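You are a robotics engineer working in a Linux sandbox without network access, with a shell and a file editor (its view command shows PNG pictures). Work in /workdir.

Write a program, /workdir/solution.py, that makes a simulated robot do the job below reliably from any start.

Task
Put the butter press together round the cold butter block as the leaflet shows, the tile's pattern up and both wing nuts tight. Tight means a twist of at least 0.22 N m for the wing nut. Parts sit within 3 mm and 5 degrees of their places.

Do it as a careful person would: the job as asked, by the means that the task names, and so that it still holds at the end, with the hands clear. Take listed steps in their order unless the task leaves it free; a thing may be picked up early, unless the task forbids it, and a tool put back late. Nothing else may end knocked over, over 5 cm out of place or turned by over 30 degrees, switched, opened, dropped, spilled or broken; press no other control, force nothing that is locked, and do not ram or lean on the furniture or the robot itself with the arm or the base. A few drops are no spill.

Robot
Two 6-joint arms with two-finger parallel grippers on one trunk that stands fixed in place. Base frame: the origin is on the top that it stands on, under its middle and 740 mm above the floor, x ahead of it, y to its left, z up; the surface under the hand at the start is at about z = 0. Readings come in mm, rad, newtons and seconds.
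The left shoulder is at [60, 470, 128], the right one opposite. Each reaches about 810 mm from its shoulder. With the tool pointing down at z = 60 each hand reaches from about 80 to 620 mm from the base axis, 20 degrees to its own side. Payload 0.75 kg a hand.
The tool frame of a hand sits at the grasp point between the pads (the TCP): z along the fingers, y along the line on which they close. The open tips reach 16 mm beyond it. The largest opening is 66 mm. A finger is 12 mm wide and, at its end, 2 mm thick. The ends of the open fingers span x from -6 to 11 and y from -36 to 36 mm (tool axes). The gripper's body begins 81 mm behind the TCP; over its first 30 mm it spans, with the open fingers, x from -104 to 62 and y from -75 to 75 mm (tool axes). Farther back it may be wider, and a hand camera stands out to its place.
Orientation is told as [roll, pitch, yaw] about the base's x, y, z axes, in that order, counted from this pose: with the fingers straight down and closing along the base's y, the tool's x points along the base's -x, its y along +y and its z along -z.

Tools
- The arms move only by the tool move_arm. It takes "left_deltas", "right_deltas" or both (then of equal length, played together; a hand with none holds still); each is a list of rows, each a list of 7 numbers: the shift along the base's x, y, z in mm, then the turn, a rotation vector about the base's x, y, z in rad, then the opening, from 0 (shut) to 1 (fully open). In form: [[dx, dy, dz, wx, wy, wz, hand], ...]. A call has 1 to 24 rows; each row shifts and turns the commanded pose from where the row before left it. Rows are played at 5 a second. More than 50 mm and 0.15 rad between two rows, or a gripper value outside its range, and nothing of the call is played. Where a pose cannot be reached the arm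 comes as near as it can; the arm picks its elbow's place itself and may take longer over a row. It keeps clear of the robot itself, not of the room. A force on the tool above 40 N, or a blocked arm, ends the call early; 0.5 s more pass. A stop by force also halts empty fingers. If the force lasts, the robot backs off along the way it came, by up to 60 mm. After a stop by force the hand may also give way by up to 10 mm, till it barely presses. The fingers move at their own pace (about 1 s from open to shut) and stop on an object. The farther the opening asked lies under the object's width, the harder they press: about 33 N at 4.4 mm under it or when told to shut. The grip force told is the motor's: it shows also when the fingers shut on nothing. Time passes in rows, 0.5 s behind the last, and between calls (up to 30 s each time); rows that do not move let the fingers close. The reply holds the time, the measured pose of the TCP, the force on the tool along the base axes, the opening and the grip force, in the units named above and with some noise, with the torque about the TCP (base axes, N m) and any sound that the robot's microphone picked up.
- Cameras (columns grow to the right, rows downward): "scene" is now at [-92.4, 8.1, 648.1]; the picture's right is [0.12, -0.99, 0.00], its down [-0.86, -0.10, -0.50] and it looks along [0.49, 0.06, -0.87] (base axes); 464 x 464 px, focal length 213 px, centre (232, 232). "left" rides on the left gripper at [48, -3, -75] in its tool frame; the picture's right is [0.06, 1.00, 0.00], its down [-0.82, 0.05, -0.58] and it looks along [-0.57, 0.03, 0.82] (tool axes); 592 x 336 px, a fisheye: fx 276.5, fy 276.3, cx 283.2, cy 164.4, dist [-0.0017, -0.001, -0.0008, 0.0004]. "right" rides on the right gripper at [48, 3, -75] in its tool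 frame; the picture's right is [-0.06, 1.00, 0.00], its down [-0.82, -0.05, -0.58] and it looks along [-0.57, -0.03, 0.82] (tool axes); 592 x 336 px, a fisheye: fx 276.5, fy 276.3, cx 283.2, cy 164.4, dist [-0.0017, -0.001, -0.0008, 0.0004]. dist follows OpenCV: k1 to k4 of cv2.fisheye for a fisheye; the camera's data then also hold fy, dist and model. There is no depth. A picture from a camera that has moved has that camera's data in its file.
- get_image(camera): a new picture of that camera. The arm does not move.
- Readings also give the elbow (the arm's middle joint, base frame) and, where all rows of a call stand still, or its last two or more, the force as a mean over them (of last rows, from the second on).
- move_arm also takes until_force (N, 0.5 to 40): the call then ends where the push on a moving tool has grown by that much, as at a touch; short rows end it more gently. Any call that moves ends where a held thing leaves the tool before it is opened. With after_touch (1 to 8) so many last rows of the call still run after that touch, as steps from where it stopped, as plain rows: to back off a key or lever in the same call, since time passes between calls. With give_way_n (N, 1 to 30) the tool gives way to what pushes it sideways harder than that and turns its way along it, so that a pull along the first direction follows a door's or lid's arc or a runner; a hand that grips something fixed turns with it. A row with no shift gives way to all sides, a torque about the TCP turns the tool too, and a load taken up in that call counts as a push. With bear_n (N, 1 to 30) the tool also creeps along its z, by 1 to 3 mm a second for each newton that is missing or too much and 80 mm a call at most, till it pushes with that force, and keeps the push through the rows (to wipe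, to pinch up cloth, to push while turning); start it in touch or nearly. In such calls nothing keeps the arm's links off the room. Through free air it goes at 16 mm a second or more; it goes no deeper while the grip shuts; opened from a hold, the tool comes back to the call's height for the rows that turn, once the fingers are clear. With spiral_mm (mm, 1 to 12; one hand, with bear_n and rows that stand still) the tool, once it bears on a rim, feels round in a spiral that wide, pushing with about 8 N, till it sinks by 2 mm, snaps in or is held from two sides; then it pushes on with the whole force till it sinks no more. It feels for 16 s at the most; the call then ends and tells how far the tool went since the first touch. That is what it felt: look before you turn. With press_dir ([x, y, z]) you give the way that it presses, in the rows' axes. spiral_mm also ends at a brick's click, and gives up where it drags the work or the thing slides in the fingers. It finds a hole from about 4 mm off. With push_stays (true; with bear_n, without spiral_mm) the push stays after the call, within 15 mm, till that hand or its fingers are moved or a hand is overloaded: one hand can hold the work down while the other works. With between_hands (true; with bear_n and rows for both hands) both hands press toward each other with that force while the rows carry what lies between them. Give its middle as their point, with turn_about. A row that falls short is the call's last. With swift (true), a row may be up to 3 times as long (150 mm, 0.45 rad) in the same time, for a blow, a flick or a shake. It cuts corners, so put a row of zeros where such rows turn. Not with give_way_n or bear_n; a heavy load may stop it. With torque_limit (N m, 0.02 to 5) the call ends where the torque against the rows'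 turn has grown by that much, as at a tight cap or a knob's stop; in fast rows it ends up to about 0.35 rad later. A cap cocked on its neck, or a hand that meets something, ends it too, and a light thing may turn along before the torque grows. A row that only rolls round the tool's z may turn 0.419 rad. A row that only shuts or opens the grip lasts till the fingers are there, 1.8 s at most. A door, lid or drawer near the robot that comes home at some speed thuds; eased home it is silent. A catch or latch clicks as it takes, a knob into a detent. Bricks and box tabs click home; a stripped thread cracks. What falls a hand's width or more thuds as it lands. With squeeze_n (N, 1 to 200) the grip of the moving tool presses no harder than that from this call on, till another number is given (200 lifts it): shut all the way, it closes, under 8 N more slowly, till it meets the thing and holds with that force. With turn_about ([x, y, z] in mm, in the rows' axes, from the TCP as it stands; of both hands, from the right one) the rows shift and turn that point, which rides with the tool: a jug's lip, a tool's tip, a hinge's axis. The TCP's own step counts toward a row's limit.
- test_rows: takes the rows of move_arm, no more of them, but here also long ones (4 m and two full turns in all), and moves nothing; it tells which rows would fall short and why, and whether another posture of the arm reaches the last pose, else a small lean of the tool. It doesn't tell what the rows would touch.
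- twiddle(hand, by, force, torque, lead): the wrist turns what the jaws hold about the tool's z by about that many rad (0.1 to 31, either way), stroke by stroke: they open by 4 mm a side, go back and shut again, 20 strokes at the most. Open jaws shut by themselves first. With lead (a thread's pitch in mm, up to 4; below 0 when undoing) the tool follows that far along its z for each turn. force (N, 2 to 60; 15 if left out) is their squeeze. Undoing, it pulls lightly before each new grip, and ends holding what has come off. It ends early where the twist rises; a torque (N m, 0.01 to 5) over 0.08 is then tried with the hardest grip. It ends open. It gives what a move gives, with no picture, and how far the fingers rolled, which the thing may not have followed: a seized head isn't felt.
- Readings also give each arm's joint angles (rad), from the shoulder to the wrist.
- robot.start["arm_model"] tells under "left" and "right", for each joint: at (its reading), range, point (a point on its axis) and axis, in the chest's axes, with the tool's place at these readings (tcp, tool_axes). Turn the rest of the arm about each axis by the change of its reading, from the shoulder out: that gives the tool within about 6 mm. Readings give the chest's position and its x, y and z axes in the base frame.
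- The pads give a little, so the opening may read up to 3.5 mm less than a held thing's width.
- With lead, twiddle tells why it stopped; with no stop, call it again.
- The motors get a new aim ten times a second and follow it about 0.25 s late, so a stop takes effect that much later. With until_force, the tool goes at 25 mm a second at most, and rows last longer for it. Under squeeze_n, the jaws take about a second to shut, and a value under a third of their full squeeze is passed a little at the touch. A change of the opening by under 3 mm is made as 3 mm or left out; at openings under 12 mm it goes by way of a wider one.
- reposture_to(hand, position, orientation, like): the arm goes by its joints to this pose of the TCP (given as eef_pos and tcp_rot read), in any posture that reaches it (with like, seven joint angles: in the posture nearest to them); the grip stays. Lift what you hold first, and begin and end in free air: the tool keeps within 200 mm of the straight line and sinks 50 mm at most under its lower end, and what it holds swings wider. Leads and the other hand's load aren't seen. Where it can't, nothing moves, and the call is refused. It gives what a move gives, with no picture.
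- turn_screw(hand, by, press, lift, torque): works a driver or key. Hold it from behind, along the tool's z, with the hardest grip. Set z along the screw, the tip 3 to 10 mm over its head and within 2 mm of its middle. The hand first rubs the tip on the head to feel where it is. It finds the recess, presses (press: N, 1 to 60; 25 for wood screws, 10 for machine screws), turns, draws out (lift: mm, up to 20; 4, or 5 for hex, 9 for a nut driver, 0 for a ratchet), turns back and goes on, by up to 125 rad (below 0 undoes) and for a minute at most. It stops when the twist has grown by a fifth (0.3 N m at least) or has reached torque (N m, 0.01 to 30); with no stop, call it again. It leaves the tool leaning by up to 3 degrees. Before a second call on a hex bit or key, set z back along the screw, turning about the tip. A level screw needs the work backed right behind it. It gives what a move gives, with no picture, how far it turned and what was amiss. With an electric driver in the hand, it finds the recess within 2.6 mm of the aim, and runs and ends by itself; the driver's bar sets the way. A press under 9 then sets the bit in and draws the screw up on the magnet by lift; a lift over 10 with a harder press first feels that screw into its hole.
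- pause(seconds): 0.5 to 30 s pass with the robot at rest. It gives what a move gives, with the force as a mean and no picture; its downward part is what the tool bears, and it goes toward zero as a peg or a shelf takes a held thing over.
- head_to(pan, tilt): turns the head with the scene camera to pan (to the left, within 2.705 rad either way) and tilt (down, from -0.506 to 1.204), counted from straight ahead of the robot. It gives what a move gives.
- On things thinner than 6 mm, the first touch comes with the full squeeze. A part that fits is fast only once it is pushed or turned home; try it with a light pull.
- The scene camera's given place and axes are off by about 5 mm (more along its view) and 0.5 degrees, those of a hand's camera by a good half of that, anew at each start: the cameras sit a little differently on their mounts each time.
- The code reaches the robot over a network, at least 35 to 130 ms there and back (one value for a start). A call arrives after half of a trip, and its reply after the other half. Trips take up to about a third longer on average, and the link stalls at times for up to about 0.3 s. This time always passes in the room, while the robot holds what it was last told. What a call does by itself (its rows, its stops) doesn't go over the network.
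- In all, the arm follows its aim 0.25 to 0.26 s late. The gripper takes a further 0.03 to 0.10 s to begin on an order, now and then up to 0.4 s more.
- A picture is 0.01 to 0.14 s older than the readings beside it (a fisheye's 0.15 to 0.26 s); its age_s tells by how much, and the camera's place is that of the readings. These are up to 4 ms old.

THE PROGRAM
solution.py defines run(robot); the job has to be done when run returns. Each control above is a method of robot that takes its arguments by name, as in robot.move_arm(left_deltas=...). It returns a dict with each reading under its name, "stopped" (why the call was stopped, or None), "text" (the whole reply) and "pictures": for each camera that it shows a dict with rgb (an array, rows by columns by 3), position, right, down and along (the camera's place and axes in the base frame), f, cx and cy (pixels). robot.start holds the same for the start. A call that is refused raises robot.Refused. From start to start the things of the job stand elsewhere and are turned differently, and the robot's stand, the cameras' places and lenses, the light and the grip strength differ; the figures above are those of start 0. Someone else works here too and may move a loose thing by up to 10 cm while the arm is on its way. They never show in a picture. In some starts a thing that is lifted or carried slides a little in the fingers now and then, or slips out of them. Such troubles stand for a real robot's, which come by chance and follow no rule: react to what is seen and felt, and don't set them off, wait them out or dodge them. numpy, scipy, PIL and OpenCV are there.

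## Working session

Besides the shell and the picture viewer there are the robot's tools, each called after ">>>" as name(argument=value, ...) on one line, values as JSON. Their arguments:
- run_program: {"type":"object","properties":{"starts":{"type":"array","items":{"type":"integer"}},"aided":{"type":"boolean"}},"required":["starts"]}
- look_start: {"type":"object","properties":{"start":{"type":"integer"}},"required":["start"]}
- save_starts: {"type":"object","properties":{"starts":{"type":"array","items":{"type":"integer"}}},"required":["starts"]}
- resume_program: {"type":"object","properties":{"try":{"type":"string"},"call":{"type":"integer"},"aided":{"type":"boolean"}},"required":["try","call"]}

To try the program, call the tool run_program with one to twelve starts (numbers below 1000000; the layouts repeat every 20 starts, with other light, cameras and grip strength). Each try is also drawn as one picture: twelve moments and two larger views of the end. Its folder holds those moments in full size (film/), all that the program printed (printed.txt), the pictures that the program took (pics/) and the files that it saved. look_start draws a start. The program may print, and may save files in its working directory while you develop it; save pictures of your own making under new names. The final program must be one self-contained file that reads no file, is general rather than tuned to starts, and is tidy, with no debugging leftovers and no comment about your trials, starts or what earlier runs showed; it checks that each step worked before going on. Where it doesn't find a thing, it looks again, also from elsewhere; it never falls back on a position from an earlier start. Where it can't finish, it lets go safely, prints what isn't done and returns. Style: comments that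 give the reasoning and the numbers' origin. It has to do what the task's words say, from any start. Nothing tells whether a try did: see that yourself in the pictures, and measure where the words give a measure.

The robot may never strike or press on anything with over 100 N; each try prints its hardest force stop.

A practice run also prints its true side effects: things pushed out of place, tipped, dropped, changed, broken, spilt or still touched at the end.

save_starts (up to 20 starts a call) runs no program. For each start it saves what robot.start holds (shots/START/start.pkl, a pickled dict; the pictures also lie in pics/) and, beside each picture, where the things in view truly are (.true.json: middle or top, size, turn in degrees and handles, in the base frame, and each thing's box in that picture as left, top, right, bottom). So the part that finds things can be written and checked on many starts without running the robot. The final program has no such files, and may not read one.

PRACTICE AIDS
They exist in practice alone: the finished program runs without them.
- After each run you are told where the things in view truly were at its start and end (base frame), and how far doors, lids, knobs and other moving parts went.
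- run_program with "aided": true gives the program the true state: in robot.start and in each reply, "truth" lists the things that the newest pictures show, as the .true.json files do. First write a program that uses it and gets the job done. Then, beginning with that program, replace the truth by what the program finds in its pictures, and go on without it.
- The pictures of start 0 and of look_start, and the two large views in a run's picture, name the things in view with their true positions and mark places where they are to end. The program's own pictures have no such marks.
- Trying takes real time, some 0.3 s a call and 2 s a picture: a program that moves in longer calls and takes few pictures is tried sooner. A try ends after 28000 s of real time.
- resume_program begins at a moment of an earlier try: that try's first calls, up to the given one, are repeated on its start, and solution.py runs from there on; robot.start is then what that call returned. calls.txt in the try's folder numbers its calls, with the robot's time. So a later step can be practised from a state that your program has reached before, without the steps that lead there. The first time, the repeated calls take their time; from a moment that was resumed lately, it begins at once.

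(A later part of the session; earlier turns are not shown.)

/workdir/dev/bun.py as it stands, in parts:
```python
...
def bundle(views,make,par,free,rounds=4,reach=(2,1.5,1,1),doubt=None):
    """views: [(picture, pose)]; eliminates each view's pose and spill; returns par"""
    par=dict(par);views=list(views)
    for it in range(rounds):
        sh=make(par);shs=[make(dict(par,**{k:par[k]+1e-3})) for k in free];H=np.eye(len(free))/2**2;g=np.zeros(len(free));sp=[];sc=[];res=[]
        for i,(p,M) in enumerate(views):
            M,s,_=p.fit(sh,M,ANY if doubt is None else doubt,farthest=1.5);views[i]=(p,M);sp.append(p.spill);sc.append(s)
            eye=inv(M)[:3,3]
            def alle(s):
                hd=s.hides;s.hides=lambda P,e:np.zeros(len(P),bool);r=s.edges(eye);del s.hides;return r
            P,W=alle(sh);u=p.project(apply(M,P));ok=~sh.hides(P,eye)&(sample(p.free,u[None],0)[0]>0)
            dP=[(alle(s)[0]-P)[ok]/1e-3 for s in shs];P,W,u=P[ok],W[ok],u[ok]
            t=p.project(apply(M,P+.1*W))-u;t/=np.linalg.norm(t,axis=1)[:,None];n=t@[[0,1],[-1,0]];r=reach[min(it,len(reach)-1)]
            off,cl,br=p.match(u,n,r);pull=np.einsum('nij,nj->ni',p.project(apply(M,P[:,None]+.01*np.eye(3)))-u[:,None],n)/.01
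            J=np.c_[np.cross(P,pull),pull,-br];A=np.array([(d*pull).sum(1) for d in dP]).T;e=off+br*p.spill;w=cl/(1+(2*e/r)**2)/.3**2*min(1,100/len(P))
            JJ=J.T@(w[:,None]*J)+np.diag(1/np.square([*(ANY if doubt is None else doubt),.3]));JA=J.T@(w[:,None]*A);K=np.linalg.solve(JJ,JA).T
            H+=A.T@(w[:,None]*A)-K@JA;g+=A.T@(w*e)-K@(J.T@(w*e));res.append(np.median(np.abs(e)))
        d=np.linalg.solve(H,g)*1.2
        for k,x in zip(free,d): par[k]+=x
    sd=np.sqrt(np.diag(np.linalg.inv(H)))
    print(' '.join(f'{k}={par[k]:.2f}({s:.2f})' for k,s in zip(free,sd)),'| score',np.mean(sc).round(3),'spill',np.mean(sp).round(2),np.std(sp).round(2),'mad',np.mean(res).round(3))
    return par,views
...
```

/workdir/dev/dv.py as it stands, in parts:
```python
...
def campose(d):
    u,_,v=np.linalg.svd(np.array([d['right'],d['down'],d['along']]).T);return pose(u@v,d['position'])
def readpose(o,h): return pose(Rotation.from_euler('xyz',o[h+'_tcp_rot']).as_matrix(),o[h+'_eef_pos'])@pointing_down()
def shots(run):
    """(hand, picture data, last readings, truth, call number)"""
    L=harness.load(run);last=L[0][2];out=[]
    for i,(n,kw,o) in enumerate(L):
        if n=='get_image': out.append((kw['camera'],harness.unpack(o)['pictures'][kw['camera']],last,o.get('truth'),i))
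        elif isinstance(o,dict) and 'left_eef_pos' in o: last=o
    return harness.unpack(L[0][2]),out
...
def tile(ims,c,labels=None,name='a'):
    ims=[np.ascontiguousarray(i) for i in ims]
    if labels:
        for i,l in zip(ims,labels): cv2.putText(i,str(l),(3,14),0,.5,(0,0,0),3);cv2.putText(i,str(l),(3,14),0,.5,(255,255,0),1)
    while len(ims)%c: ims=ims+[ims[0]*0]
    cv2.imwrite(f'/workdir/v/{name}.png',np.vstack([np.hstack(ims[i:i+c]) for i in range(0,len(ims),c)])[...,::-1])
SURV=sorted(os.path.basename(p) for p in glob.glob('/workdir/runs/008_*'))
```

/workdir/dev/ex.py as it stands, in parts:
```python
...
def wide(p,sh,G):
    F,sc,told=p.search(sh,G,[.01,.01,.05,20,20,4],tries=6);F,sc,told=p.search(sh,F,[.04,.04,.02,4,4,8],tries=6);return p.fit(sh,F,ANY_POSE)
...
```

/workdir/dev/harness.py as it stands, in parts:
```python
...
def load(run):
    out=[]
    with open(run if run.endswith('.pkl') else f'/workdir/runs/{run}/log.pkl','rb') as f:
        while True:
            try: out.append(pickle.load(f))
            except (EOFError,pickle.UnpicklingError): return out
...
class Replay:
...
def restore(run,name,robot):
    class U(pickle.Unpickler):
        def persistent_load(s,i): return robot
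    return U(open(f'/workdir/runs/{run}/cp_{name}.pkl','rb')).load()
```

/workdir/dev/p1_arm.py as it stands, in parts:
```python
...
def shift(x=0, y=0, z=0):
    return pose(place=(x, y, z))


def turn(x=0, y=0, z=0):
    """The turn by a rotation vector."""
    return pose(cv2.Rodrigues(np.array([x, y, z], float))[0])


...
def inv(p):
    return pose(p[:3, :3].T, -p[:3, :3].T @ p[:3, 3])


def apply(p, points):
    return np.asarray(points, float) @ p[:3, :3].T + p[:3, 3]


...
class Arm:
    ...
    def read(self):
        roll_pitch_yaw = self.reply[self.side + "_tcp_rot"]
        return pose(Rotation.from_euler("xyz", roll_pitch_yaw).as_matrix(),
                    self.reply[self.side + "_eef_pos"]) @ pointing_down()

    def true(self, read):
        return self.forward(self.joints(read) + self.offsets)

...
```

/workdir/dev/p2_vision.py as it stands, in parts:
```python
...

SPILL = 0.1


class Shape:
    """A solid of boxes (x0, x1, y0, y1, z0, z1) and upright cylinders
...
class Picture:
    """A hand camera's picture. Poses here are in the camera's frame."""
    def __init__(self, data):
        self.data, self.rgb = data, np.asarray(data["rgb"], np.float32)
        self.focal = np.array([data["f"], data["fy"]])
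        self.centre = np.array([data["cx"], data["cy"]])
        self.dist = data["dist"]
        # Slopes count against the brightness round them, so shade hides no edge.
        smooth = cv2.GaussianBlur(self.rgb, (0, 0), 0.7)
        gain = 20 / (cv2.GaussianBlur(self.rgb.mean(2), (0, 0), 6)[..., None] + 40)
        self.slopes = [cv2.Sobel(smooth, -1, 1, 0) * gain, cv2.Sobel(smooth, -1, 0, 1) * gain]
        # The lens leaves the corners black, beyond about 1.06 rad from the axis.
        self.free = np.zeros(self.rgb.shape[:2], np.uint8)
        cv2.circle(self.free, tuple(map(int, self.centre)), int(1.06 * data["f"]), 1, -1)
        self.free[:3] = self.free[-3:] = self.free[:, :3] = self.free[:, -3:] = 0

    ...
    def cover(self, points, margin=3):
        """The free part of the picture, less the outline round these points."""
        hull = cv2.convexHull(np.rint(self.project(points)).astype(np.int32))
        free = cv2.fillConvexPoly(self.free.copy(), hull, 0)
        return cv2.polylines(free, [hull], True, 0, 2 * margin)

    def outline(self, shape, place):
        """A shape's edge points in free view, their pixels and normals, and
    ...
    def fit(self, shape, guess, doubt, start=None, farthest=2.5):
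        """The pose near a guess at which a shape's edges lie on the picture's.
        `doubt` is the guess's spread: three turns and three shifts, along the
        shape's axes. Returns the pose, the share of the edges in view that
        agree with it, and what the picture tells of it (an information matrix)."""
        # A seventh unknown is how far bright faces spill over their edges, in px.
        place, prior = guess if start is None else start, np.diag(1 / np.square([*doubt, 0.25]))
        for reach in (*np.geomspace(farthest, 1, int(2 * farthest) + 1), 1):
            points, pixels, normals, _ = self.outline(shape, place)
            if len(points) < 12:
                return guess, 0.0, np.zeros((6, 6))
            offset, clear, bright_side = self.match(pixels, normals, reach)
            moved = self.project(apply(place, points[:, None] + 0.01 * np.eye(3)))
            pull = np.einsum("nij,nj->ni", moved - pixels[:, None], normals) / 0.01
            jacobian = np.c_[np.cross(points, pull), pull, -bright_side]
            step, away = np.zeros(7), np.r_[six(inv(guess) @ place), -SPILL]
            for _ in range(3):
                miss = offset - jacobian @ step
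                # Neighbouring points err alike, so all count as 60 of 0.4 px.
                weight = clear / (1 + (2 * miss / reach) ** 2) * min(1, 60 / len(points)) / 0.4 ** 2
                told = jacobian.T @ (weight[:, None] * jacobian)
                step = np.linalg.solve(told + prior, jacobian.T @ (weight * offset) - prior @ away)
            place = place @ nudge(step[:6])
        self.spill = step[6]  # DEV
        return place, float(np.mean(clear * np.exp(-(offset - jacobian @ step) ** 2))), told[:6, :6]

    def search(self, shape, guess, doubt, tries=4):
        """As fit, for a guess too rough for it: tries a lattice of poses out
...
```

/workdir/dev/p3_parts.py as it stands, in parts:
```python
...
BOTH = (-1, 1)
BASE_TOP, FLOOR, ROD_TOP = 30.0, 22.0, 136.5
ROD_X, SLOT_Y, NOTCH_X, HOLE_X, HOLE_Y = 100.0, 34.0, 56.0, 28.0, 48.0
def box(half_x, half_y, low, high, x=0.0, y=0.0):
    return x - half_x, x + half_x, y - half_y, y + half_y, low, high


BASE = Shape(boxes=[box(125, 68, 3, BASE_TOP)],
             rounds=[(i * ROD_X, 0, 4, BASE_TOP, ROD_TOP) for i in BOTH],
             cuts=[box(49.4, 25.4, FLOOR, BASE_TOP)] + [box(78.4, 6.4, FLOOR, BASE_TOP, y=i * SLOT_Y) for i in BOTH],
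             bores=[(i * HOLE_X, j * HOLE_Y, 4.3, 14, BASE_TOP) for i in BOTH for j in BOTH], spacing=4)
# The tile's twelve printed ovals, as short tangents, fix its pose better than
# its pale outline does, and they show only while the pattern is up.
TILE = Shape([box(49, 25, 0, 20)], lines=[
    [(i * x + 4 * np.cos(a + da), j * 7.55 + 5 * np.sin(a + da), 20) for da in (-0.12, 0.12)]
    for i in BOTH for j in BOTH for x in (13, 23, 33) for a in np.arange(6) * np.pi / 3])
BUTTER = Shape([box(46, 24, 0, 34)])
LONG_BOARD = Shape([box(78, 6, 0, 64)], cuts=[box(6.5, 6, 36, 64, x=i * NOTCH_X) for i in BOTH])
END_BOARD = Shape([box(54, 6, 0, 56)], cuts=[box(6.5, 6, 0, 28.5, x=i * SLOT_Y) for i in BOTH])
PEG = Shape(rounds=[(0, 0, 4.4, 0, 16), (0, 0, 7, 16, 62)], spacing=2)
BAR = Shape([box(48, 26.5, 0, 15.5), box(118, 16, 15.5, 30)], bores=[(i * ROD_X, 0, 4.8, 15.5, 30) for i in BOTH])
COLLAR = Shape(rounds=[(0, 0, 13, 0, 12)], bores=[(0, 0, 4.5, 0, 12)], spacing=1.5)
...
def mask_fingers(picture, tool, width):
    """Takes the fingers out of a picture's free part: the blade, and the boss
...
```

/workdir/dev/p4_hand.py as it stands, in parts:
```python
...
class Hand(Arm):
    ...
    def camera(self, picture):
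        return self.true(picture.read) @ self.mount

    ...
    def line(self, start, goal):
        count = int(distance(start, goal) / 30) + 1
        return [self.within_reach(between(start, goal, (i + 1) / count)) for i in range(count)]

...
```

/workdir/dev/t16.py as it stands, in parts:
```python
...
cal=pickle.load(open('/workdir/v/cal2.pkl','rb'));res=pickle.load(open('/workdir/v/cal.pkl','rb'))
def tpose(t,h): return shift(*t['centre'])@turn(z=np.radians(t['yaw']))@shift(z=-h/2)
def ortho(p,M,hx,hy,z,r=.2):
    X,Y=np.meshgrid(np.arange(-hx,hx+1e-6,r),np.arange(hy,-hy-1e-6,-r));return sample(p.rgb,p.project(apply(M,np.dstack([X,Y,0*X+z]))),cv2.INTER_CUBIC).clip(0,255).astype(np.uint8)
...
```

View /workdir/v/a.png

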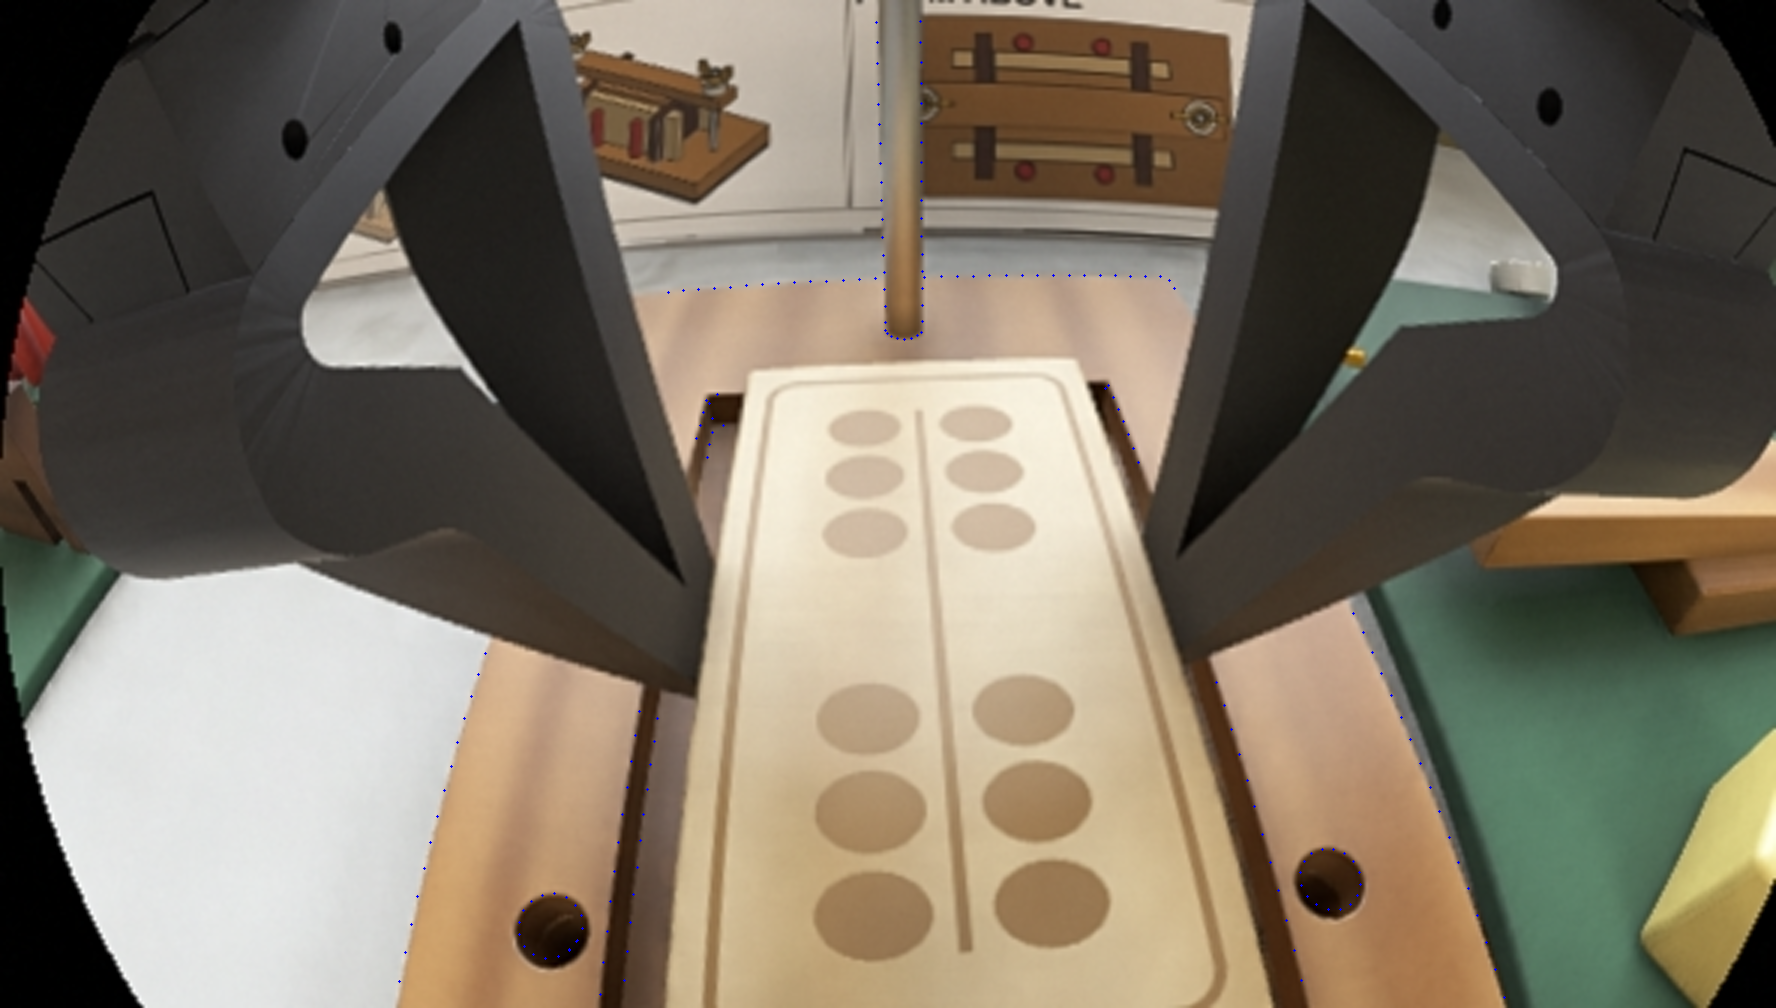

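```bash
cd /workdir && python3 - <<'E'
s=open('/workdir/dev/p2_vision.py').read()
s=s.replace("""        smooth = cv2.GaussianBlur(self.rgb, (0, 0), 0.7)
        gain = 20 / (cv2.GaussianBlur(self.rgb.mean(2), (0, 0), 6)[..., None] + 40)
""","""        smooth = cv2.GaussianBlur(255 * (self.rgb / 255) ** GAMMA[0], (0, 0), 0.7)
        gain = 20 / (cv2.GaussianBlur(smooth.mean(2), (0, 0), 6)[..., None] + 40 / GAMMA[0] ** 2) / GAMMA[0]
""").replace("SPILL = 0.1","SPILL = 0.1\nGAMMA = [1.0]")
open('/workdir/dev/p2_vision.py','w').write(s)
E
cat > dev/t19.py <<'E'
from bun import *
from ex import *
res=pickle.load(open('/workdir/v/cal.pkl','rb'));far=[];near=[]
for run in SURV:
    st,S=shots(run)
    for h in ('left','right'):
        arm,K,B,obs=res[run,h]
        for d,o in list(zip([s for s in S if s[0]==h][-4:],obs))[3:]:
            p=Picture(d[1]);mask_fingers(p,inv(K),66);far.append((d[1],p.free,o[1]))
rb=harness.Replay('012_start2');H,B=harness.restore('012_start2','tile',rb);h=H['right'];st,S=shots('012_start2')
for d in S[4:]:
    h.reply=d[2];p=Picture(d[1]);p.read=h.read();mask_fingers(p,inv(h.mount),h.width);F,sc,_=p.search(TILE,inv(h.mount)@h.grip,[.03,.03,.03,2,2,2])
    p.free=p.cover(apply(F,TILE.points));near.append((d[1],p.free,p.search(BASE,inv(h.camera(p))@B,[.01,.01,.01,2,2,2])[0]))
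st,S=shots('009_start2');mid=[]
for d in S[8:]:
    h=H[d[0]];h.reply=d[2];p=Picture(d[1]);p.read=h.read();mask_fingers(p,inv(h.mount),h.width);F,sc,_=wide(p,BASE,inv(h.camera(p))@B);mid.append((d[1],p.free,F))
pickle.dump((far,mid,near),open('/workdir/v/baseviews.pkl','wb'))
def make(p):
    T=30
    return Shape(boxes=[box(125,p['W'],p['bot'],T)],rounds=[(i*p['rx'],0,p['rr'],T,p['rt']) for i in BOTH],cuts=[box(p['ax'],p['ay'],p['af'],T)]+[box(p['sx'],p['sw'],p['sf'],T,y=i*p['sy']) for i in BOTH],bores=[(i*p['hx'],j*p['hy'],p['hr'],14,T) for i in BOTH for j in BOTH],spacing=3.07)
par=dict(W=68,bot=3,rx=100,rr=4,rt=136.5,ax=49.5,ay=25.4,af=22,sx=78.5,sw=6.4,sf=22,sy=34,hx=28,hy=48,hr=4.7)
def mk(d,f,F): p=Picture(d);p.free=f;return p,F
for g in (1,1.6,2.2):
    GAMMA[0]=g;print('gamma',g)
    bundle([mk(*v) for v in far],make,par,list(par));bundle([mk(*v) for v in mid],make,par,list(par));bundle([mk(*v) for v in near],make,par,['rr','sw','sf','sx','hr','hy'])
E
python3 dev/t19.py | sed 's/([0-9.]*)//g'
```

```text
gamma 1
W=68.09 bot=3.16 rx=100.19 rr=3.71 rt=136.33 ax=49.52 ay=25.08 af=22.65 sx=78.54 sw=6.39 sf=22.36 sy=34.17 hx=28.02 hy=47.93 hr=4.30 | score 0.828 spill 0.04 0.11 mad 0.17
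W=68.04 bot=3.00 rx=101.20 rr=3.28 rt=136.90 ax=49.11 ay=24.98 af=25.18 sx=78.19 sw=6.06 sf=24.86 sy=34.31 hx=28.15 hy=48.05 hr=4.02 | score 0.855 spill -0.6 0.03 mad 0.145
rr=3.78 sw=6.46 sf=22.67 sx=78.35 hr=4.83 hy=47.76 | score 0.868 spill -0.09 0.02 mad 0.106
gamma 1.6
W=68.10 bot=3.11 rx=100.19 rr=3.70 rt=136.37 ax=49.52 ay=25.05 af=22.58 sx=78.56 sw=6.39 sf=22.24 sy=34.17 hx=28.02 hy=47.93 hr=4.45 | score 0.83 spill -0.01 0.1 mad 0.167
W=68.07 bot=3.00 rx=101.12 rr=3.33 rt=136.89 ax=49.14 ay=25.00 af=24.84 sx=78.26 sw=6.09 sf=24.45 sy=34.30 hx=28.13 hy=48.03 hr=4.19 | score 0.858 spill -0.61 0.03 mad 0.138
rr=3.74 sw=6.49 sf=22.61 sx=78.43 hr=4.85 hy=47.75 | score 0.867 spill -0.16 0.03 mad 0.109
gamma 2.2
W=68.11 bot=3.03 rx=100.19 rr=3.70 rt=136.38 ax=49.52 ay=25.03 af=22.53 sx=78.60 sw=6.40 sf=22.14 sy=34.18 hx=28.01 hy=47.94 hr=4.56 | score 0.826 spill -0.06 0.09 mad 0.168
W=68.10 bot=3.00 rx=101.02 rr=3.37 rt=136.90 ax=49.18 ay=25.01 af=24.48 sx=78.34 sw=6.12 sf=24.04 sy=34.30 hx=28.12 hy=48.03 hr=4.31 | score 0.853 spill -0.62 0.03 mad 0.138
rr=3.72 sw=6.52 sf=22.55 sx=78.48 hr=4.87 hy=47.75 | score 0.857 spill -0.23 0.03 mad 0.112
```

```bash
cd /workdir && python3 - <<'E'
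s=open('/workdir/dev/p2_vision.py').read()
s=s.replace("""        smooth = cv2.GaussianBlur(255 * (self.rgb / 255) ** GAMMA[0], (0, 0), 0.7)
        gain = 20 / (cv2.GaussianBlur(smooth.mean(2), (0, 0), 6)[..., None] + 40 / GAMMA[0] ** 2) / GAMMA[0]
""","""        smooth = cv2.GaussianBlur(self.rgb, (0, 0), 0.7)
        gain = 20 / (cv2.GaussianBlur(self.rgb.mean(2), (0, 0), 6)[..., None] + 40)
""").replace("SPILL = 0.1\nGAMMA = [1.0]\n\n\n","").replace("@ place), -SPILL]","@ place), 0]")
open('/workdir/dev/p2_vision.py','w').write(s)
s=open('dev/p3_parts.py').read()
s=s.replace("j * HOLE_Y, 4.3,","j * HOLE_Y, 4.8,").replace("(i * ROD_X, 0, 4, ","(i * ROD_X, 0, 3.8, ").replace("box(78.4, 6.4, FLOOR","box(78.5, 6.45, FLOOR").replace("box(49.4, 25.4,","box(49.5, 25.3,")
s=s.replace("4 * np.cos(a + da), j * 7.55 + 5 * np.sin","4.2 * np.cos(a + da), j * 7.65 + 5 * np.sin").replace("(13, 23, 33)","(12.9, 23.1, 33.3)")
open('dev/p3_parts.py','w').write(s)
E
python3 dev/t18.py
```

```text
4 0.87 0.03 0.78 -0.11 [-6.21  8.42  9.98  2.96 -1.6  53.74] [0.1  0.05 0.09]
5 0.91 0.03 0.83 -0.17 [ 3.88 -1.53  1.04  0.79  0.36 33.71] [0.09 0.04 0.07]
6 0.91 0.04 0.83 -0.08 [-4.33  4.4   0.89 -1.05 -1.89 33.9 ] [0.09 0.04 0.07]
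7 0.91 0.05 0.82 -0.21 [ 5.47  0.76  2.97  0.76 -1.49 35.27] [0.09 0.04 0.07]
8 0.91 0.05 0.83 -0.02 [-3.29  5.51  0.45 -0.23 -0.22 35.13] [0.09 0.04 0.07]
9 0.91 0.05 0.84 -0.11 [-3.38  5.26  0.58 -0.29 -0.26 35.01] [0.09 0.04 0.07]
10 0.9 0.05 0.86 0.03 [-11.93  12.56  19.85  -8.9    4.29  31.99] [0.1  0.04 0.07]
11 0.88 -0.01 0.83 -0.01 [-22.48  11.89  -3.32   0.05  -3.27  37.03] [0.09 0.04 0.07]
ox=0.08(0.04) oy=-0.05(0.01) a=4.34(0.02) b=5.11(0.02) y=7.65(0.01) x1=12.93(0.01) x2=23.12(0.02) x3=33.32(0.02) | score 0.908 spill 0.3 0.07 mad 0.106
```

```bash
cd /workdir && cat > dev/t20.py <<'E'
from bun import *
from t16 import tpose,cal,res
ALL={}
for name,sh,H in (('pattern tile',TILE,20),('cold butter block',BUTTER,34),('plunger bar',BAR,30),('long side board',LONG_BOARD,64),('short end board',END_BOARD,56),('spacer collar',COLLAR,12),('red peg',PEG,62)): ALL[name]=[]
SH={'pattern tile':(TILE,20),'cold butter block':(BUTTER,34),'plunger bar':(BAR,30),'long side board':(LONG_BOARD,64),'short end board':(END_BOARD,56),'spacer collar':(COLLAR,12)}
for run in SURV:
    st,S=shots(run)
    for d in S:
        h=d[0];arm=res[run,h][0];arm.offsets,K2,K=cal[run,h];K0=inv(readpose(st,h))@campose(st['pictures'][h])
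        p=Picture(d[1]);mask_fingers(p,inv(K),66);C=arm.true(campose(d[1])@inv(K0))@K2
        for t in d[3]:
            if t['name'] in SH and t['tilt']==0:
                sh,H=SH[t['name']];G=inv(C)@tpose(t,H)
                if p.outline(sh,G)[3]<.9 or np.linalg.norm(G[:3,3])>360: continue
                F,sc,_=p.search(sh,G,[.005,.005,.02,3,3,.5],tries=3);F,sc,told=p.fit(sh,F,[.005,.005,.05,9,9,9],farthest=1.5)
                if sc>.6: ALL[t['name']].append((d[1],p.free,F,(C@F)[2,3]-t['foot_top_z'][0],C[2,3]-t['foot_top_z'][1],sc))
for k,v in ALL.items():
    if v: e=np.array([x[3]/x[4] for x in v])*100;print(k,len(v),'z err % median',np.median(e).round(2),'sd',e.std().round(2),'score',np.mean([x[5] for x in v]).round(2))
pickle.dump(ALL,open('/workdir/v/farviews.pkl','wb'))
E
python3 dev/t20.py
```

```text
pattern tile 6 z err % median -2.17 sd 0.35 score 0.87
cold butter block 4 z err % median -2.2 sd 0.63 score 0.78
plunger bar 10 z err % median -0.17 sd 0.19 score 0.78
long side board 23 z err % median -0.2 sd 0.45 score 0.86
short end board 46 z err % median -0.34 sd 0.76 score 0.82
spacer collar 12 z err % median -1.87 sd 0.85 score 0.8
```

```bash
cd /workdir && sed -i 's/    par=dict(par);views=list(views)/    par=dict(par);views=list(views);M0=[v[1] for v in views]/; s/M,s,_=p.fit(sh,M,ANY if doubt is None else doubt,farthest=1.5)/M,s,_=p.fit(sh,M if doubt is None else M0[i],ANY if doubt is None else doubt,M,farthest=1.5)/; s/-K@(J.T@(w\*e));res/-K@(J.T@(w*e)-(0 if doubt is None else np.r_[six(inv(M0[i])@M)\/np.square(doubt),p.spill\/.09]));res/' dev/bun.py && cat > dev/t21.py <<'E'
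from bun import *
ALL=pickle.load(open('/workdir/v/farviews.pkl','rb'))
def views(name,H):
    V=[]
    for d,free,F,dz,hz,sc in ALL[name]:
        p=Picture(d);p.free=free;top=apply(F,(0,0,H));G=F.copy();G[:3,3]+=top*dz/hz;V.append((p,G))
    return V
D=[.006,.006,.05,9,9,.5]
par=dict(L=48,W=24.5,b=0,a=4.1,bb=4.9,y=7.5,x1=12.65,x2=22.65,x3=32.65)
bundle(views('pattern tile',20),lambda p:Shape([box(p['L'],p['W'],p['b'],20)],lines=[[(i*x+p['a']*np.cos(a+da),j*p['y']+p['bb']*np.sin(a+da),20) for da in (-.12,.12)] for i in BOTH for j in BOTH for x in (p['x1'],p['x2'],p['x3']) for a in np.arange(6)*np.pi/3],spacing=3.07),par,list(par),doubt=D)
par=dict(L=45,W=23.5,b=0)
bundle(views('cold butter block',34),lambda p:Shape([box(p['L'],p['W'],p['b'],34)],spacing=3.07),par,list(par),doubt=D)
par=dict(L=118,W=16,z1=15.5,l=48,w=26.5,z2=15.4,b=0,hx=100,hr=4.8)
bundle(views('plunger bar',30),lambda p:Shape([box(p['l'],p['w'],p['b'],p['z2']),box(p['L'],p['W'],p['z1']+.3,30)],bores=[(i*p['hx'],0,p['hr'],16.5,30) for i in BOTH],spacing=3.07),par,list(par),doubt=D)
par=dict(L=78,W=6,b=0,nw=6.5,nz=36,nx=56)
bundle(views('long side board',64),lambda p:Shape([box(p['L'],p['W'],p['b'],64)],cuts=[box(p['nw'],p['W'],p['nz'],64,x=i*p['nx']) for i in BOTH],spacing=3.07),par,list(par),doubt=D)
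par=dict(L=54,W=6,b=0,nw=6.5,nz=28.5,nx=34)
bundle(views('short end board',56),lambda p:Shape([box(p['L'],p['W'],p['b'],56)],cuts=[box(p['nw'],p['W'],p['b'],p['nz'],x=i*p['nx']) for i in BOTH],spacing=3.07),par,list(par),doubt=D)
par=dict(R=12.75,r=4.5,b=0)
bundle(views('spacer collar',12),lambda p:Shape(rounds=[(0,0,p['R'],p['b'],12)],bores=[(0,0,p['r'],p['b'],12)],spacing=1.53),par,list(par),doubt=D)
L=pickle.load(open('/workdir/runs/003_start2/out.pkl','rb'))
print([(i,l['tag']) for i,l in enumerate(L[:13])])
tile([cv2.resize(L[i]['rgb'][:200,146:446][::-1,::-1],None,fx=2,fy=2,interpolation=cv2.INTER_CUBIC) for i in (0,1,2,3,4,5,7,10,11)],3)
E
python3 dev/t21.py
```

```text
L=48.80(0.09) W=24.72(0.07) b=0.88(0.31) a=3.48(0.08) bb=4.51(0.08) y=7.51(0.03) x1=12.43(0.05) x2=22.50(0.05) x3=32.55(0.06) | score 0.889 spill 0.16 0.11 mad 0.128
L=44.97(0.06) W=23.21(0.05) b=-0.58(0.50) | score 0.787 spill 0.22 0.11 mad 0.145
L=117.84(0.10) W=16.04(0.04) z1=15.78(0.19) l=48.09(0.08) w=26.42(0.05) z2=15.55(0.15) b=1.19(0.31) hx=100.07(0.09) hr=4.58(0.05) | score 0.79 spill 0.03 0.08 mad 0.152
L=77.81(0.04) W=6.15(0.02) b=-0.45(0.23) nw=6.49(0.02) nz=36.03(0.13) nx=55.87(0.03) | score 0.862 spill 0.03 0.08 mad 0.136
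L=53.70(0.03) W=6.00(0.01) b=-0.11(0.12) nw=6.74(0.02) nz=29.05(0.09) nx=34.05(0.02) | score 0.824 spill -0.04 0.13 mad 0.148
R=13.21(0.09) r=3.85(0.09) b=2.11(0.14) | score 0.805 spill -0.21 0.09 mad 0.161
[(0, 'small'), (1, 'small'), (2, 'small'), (3, 'small'), (4, 'small'), (5, 'small'), (6, 'bar'), (7, 'bar'), (8, 'bar'), (9, 'tile'), (10, 'butter'), (11, 'pegs'), (12, 'pegs')]
```

View /workdir/v/a.png

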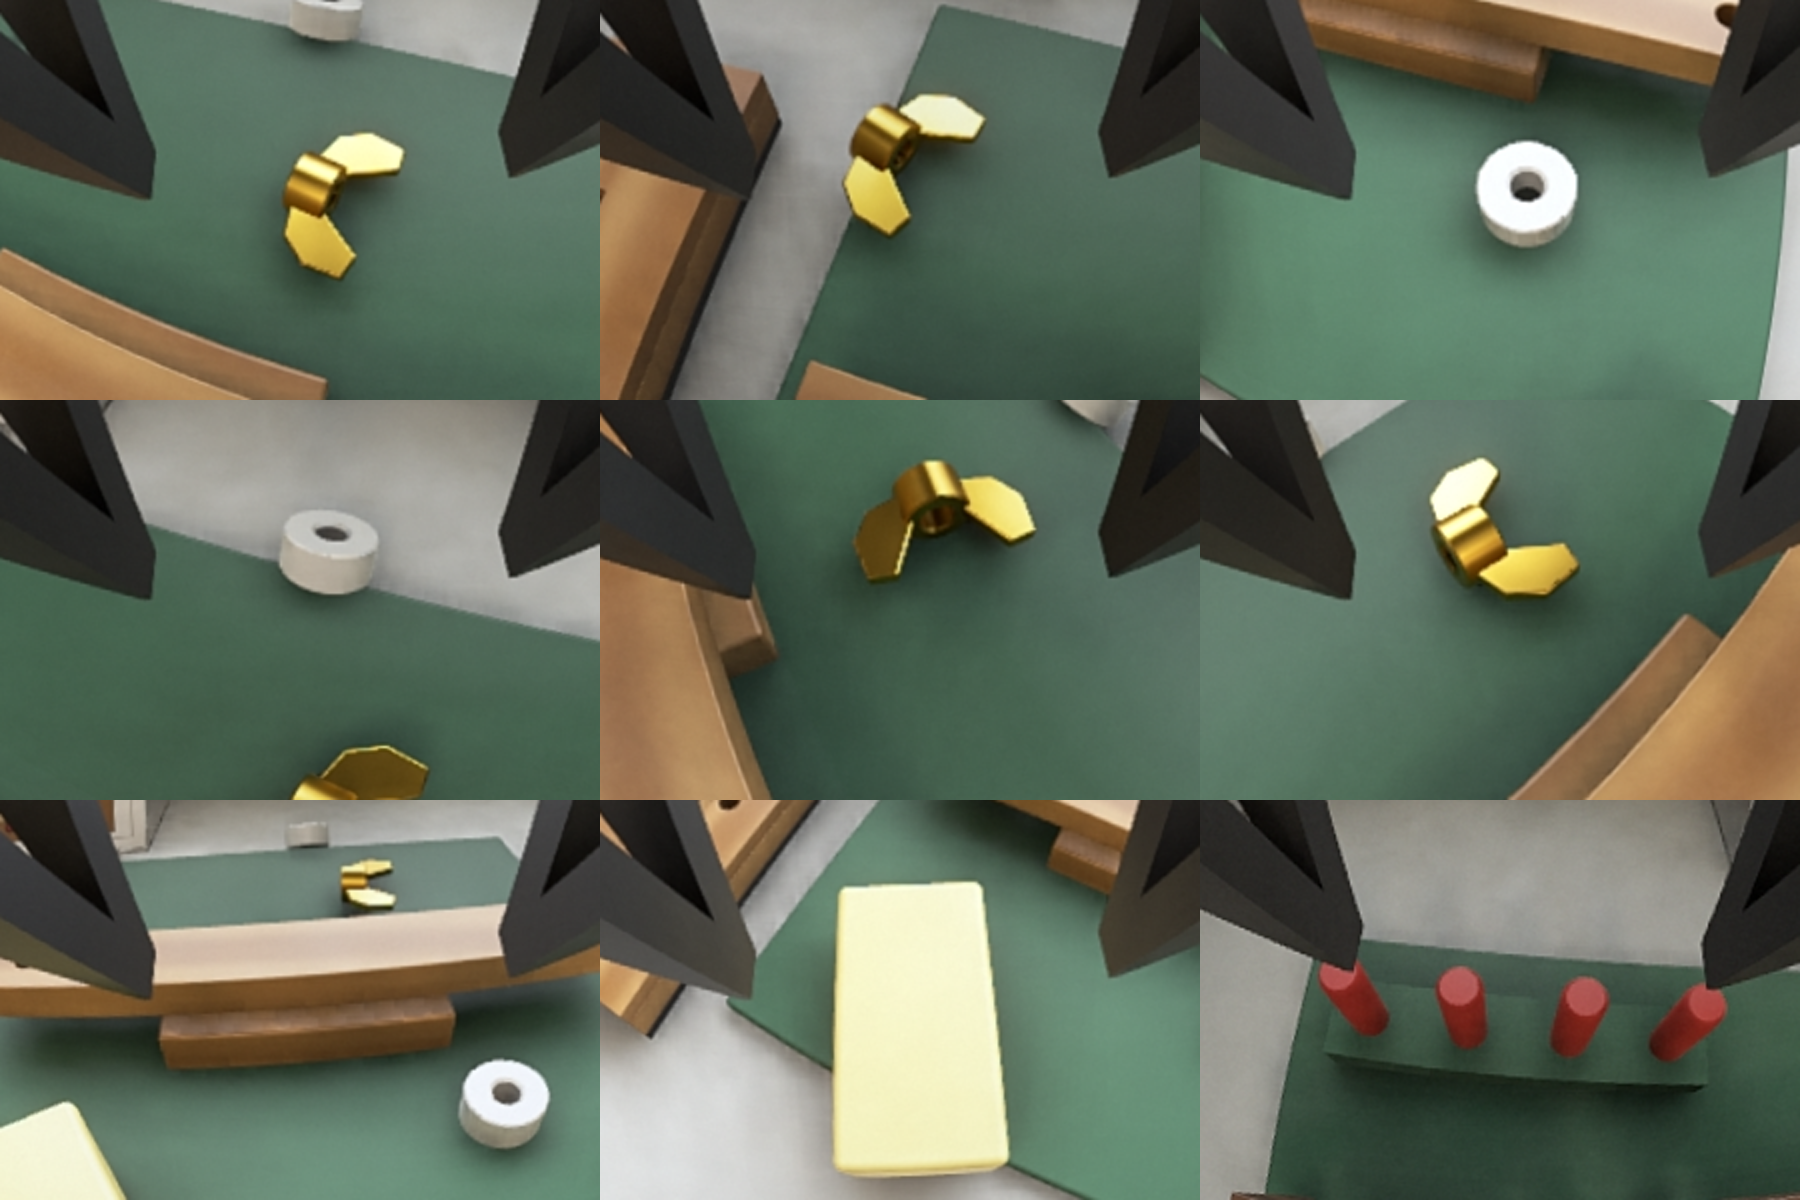

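```bash
cd /workdir && python3 - <<'E'
s=open('dev/p3_parts.py').read()
s=s.replace("TILE = Shape([box(49, 25, 0, 20)]","TILE = Shape([box(48.3, 24.6, 0.5, 20)]").replace("4.2 * np.cos(a + da), j * 7.65 + 5 * np.sin","4.1 * np.cos(a + da), j * 7.5 + 4.9 * np.sin").replace("(12.9, 23.1, 33.3)","(12.5, 22.5, 32.5)")
s=s.replace("box(46, 24, 0, 34)","box(45.1, 23.3, 0.5, 33.3)").replace("box(78, 6, 0, 64)","box(77.9, 6, 0, 64)").replace("box(54, 6, 0, 56)], cuts=[box(6.5, 6, 0, 28.5,","box(53.8, 6, 0, 56)], cuts=[box(6.6, 6, 0, 28.8,").replace("box(48, 26.5, 0, 15.5), box(118, 16, 15.5, 30)], bores=[(i * ROD_X, 0, 4.8, 15.5, 30)","box(48, 26.4, 0.5, 15.7), box(117.9, 16, 15.7, 30)], bores=[(i * ROD_X, 0, 4.8, 15.7, 30)")
open('dev/p3_parts.py','w').write(s)
E
cat > dev/t22.py <<'E'
from bun import *
from ex import *
from t16 import ortho
rb=harness.Replay('009_start2');H,Bs=harness.restore('009_start2','cal',rb);h=H['right']
L=pickle.load(open('/workdir/runs/003_start2/out.pkl','rb'));st=rb.start;K0=inv(readpose(st,'right'))@campose(st['pictures']['right']);ims=[]
for i,(x,y,yaw) in ((0,(445,-257,-9)),(4,(445,-257,-9)),(5,(445,-257,-9)),(1,(445,-102,-19))):
    p=Picture(L[i]);C=h.true(campose(L[i])@inv(K0))@h.mount
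    im=ortho(p,inv(C)@shift(x,y,0)@turn(z=np.radians(yaw)),36,25,18.5,1/12)
    for k in range(-35,36,5): cv2.line(im,(432+12*k,0),(432+12*k,15+10*(k%10==0)),(255,0,0))
    for k in range(-20,21,5): cv2.line(im,(0,300+12*k),(15+10*(k%10==0),300+12*k),(255,0,0))
    ims.append(im)
tile(ims,2)
E
python3 dev/t22.py; python3 dev/t18.py | head -8
```

```text
4 0.85 -0.06 0.78 0.04 [-7.31  5.99 10.    1.81 -1.54 55.11] [0.1  0.05 0.09]
5 0.89 -0.07 0.83 -0.16 [ 4.32 -4.54  1.19 -0.34  0.44 35.05] [0.09 0.04 0.07]
6 0.89 -0.06 0.83 -0.08 [-3.55  1.39  1.05 -2.16 -1.79 35.24] [0.09 0.04 0.07]
7 0.89 -0.06 0.82 -0.21 [ 6.34 -2.45  3.11 -0.36 -1.41 36.6 ] [0.09 0.04 0.07]
8 0.89 -0.05 0.83 -0.02 [-2.46  2.36  0.64 -1.36 -0.13 36.47] [0.09 0.04 0.07]
9 0.89 -0.05 0.84 -0.13 [-2.57  2.12  0.76 -1.42 -0.16 36.34] [0.09 0.04 0.07]
10 0.88 -0.05 0.86 0.02 [-10.26   9.69  19.9  -10.05   4.41  33.34] [0.1  0.04 0.07]
11 0.85 -0.11 0.83 -0.01 [-21.95   9.36  -3.16  -1.15  -3.12  38.39] [0.09 0.04 0.07]
```

```bash
cd /workdir; ls; ls dev runs; wc -l dev/*.py
```

```text
dev
mont.py
pics
pm.py
runs
shots
solution.py
start0
v
dev:
__pycache__
bun.py
dlib.py
dv.py
ex.py
fit0.py
harness.py
p1_arm.py
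p2_vision.py
p3_parts.py
p4_hand.py
pv.py
t1.py
t10.py
t11.py
t12.py
t13.py
t14.py
t15.py
t16.py
t17.py
t18.py
t19.py
t2.py
t20.py
t21.py
t22.py
t3.py
t4.py
t5.py
t6.py
t7.py
t8.py
t9.py
vis0.py

runs:
002_start0
003_start2
004_start0
005_start0
006_start4
007_start24
007_start4
008_start21
008_start25
008_start26
008_start27
008_start29
008_start30
008_start33
008_start35
008_start36
008_start38
009_start2
009_start33
010_start2
011_start2
012_start2
   25 dev/bun.py
   70 dev/dlib.py
   32 dev/dv.py
   39 dev/ex.py
  116 dev/fit0.py
   54 dev/harness.py
  173 dev/p1_arm.py
  205 dev/p2_vision.py
   61 dev/p3_parts.py
  109 dev/p4_hand.py
    6 dev/pv.py
   13 dev/t1.py
   23 dev/t10.py
   21 dev/t11.py
    8 dev/t12.py
   24 dev/t13.py
   11 dev/t14.py
   10 dev/t15.py
   22 dev/t16.py
   14 dev/t17.py
   15 dev/t18.py
   25 dev/t19.py
   23 dev/t2.py
   19 dev/t20.py
   23 dev/t21.py
   12 dev/t22.py
   32 dev/t3.py
   25 dev/t4.py
   62 dev/t5.py
   14 dev/t6.py
   12 dev/t7.py
   12 dev/t8.py
   44 dev/t9.py
   37 dev/vis0.py
 1391 total
```

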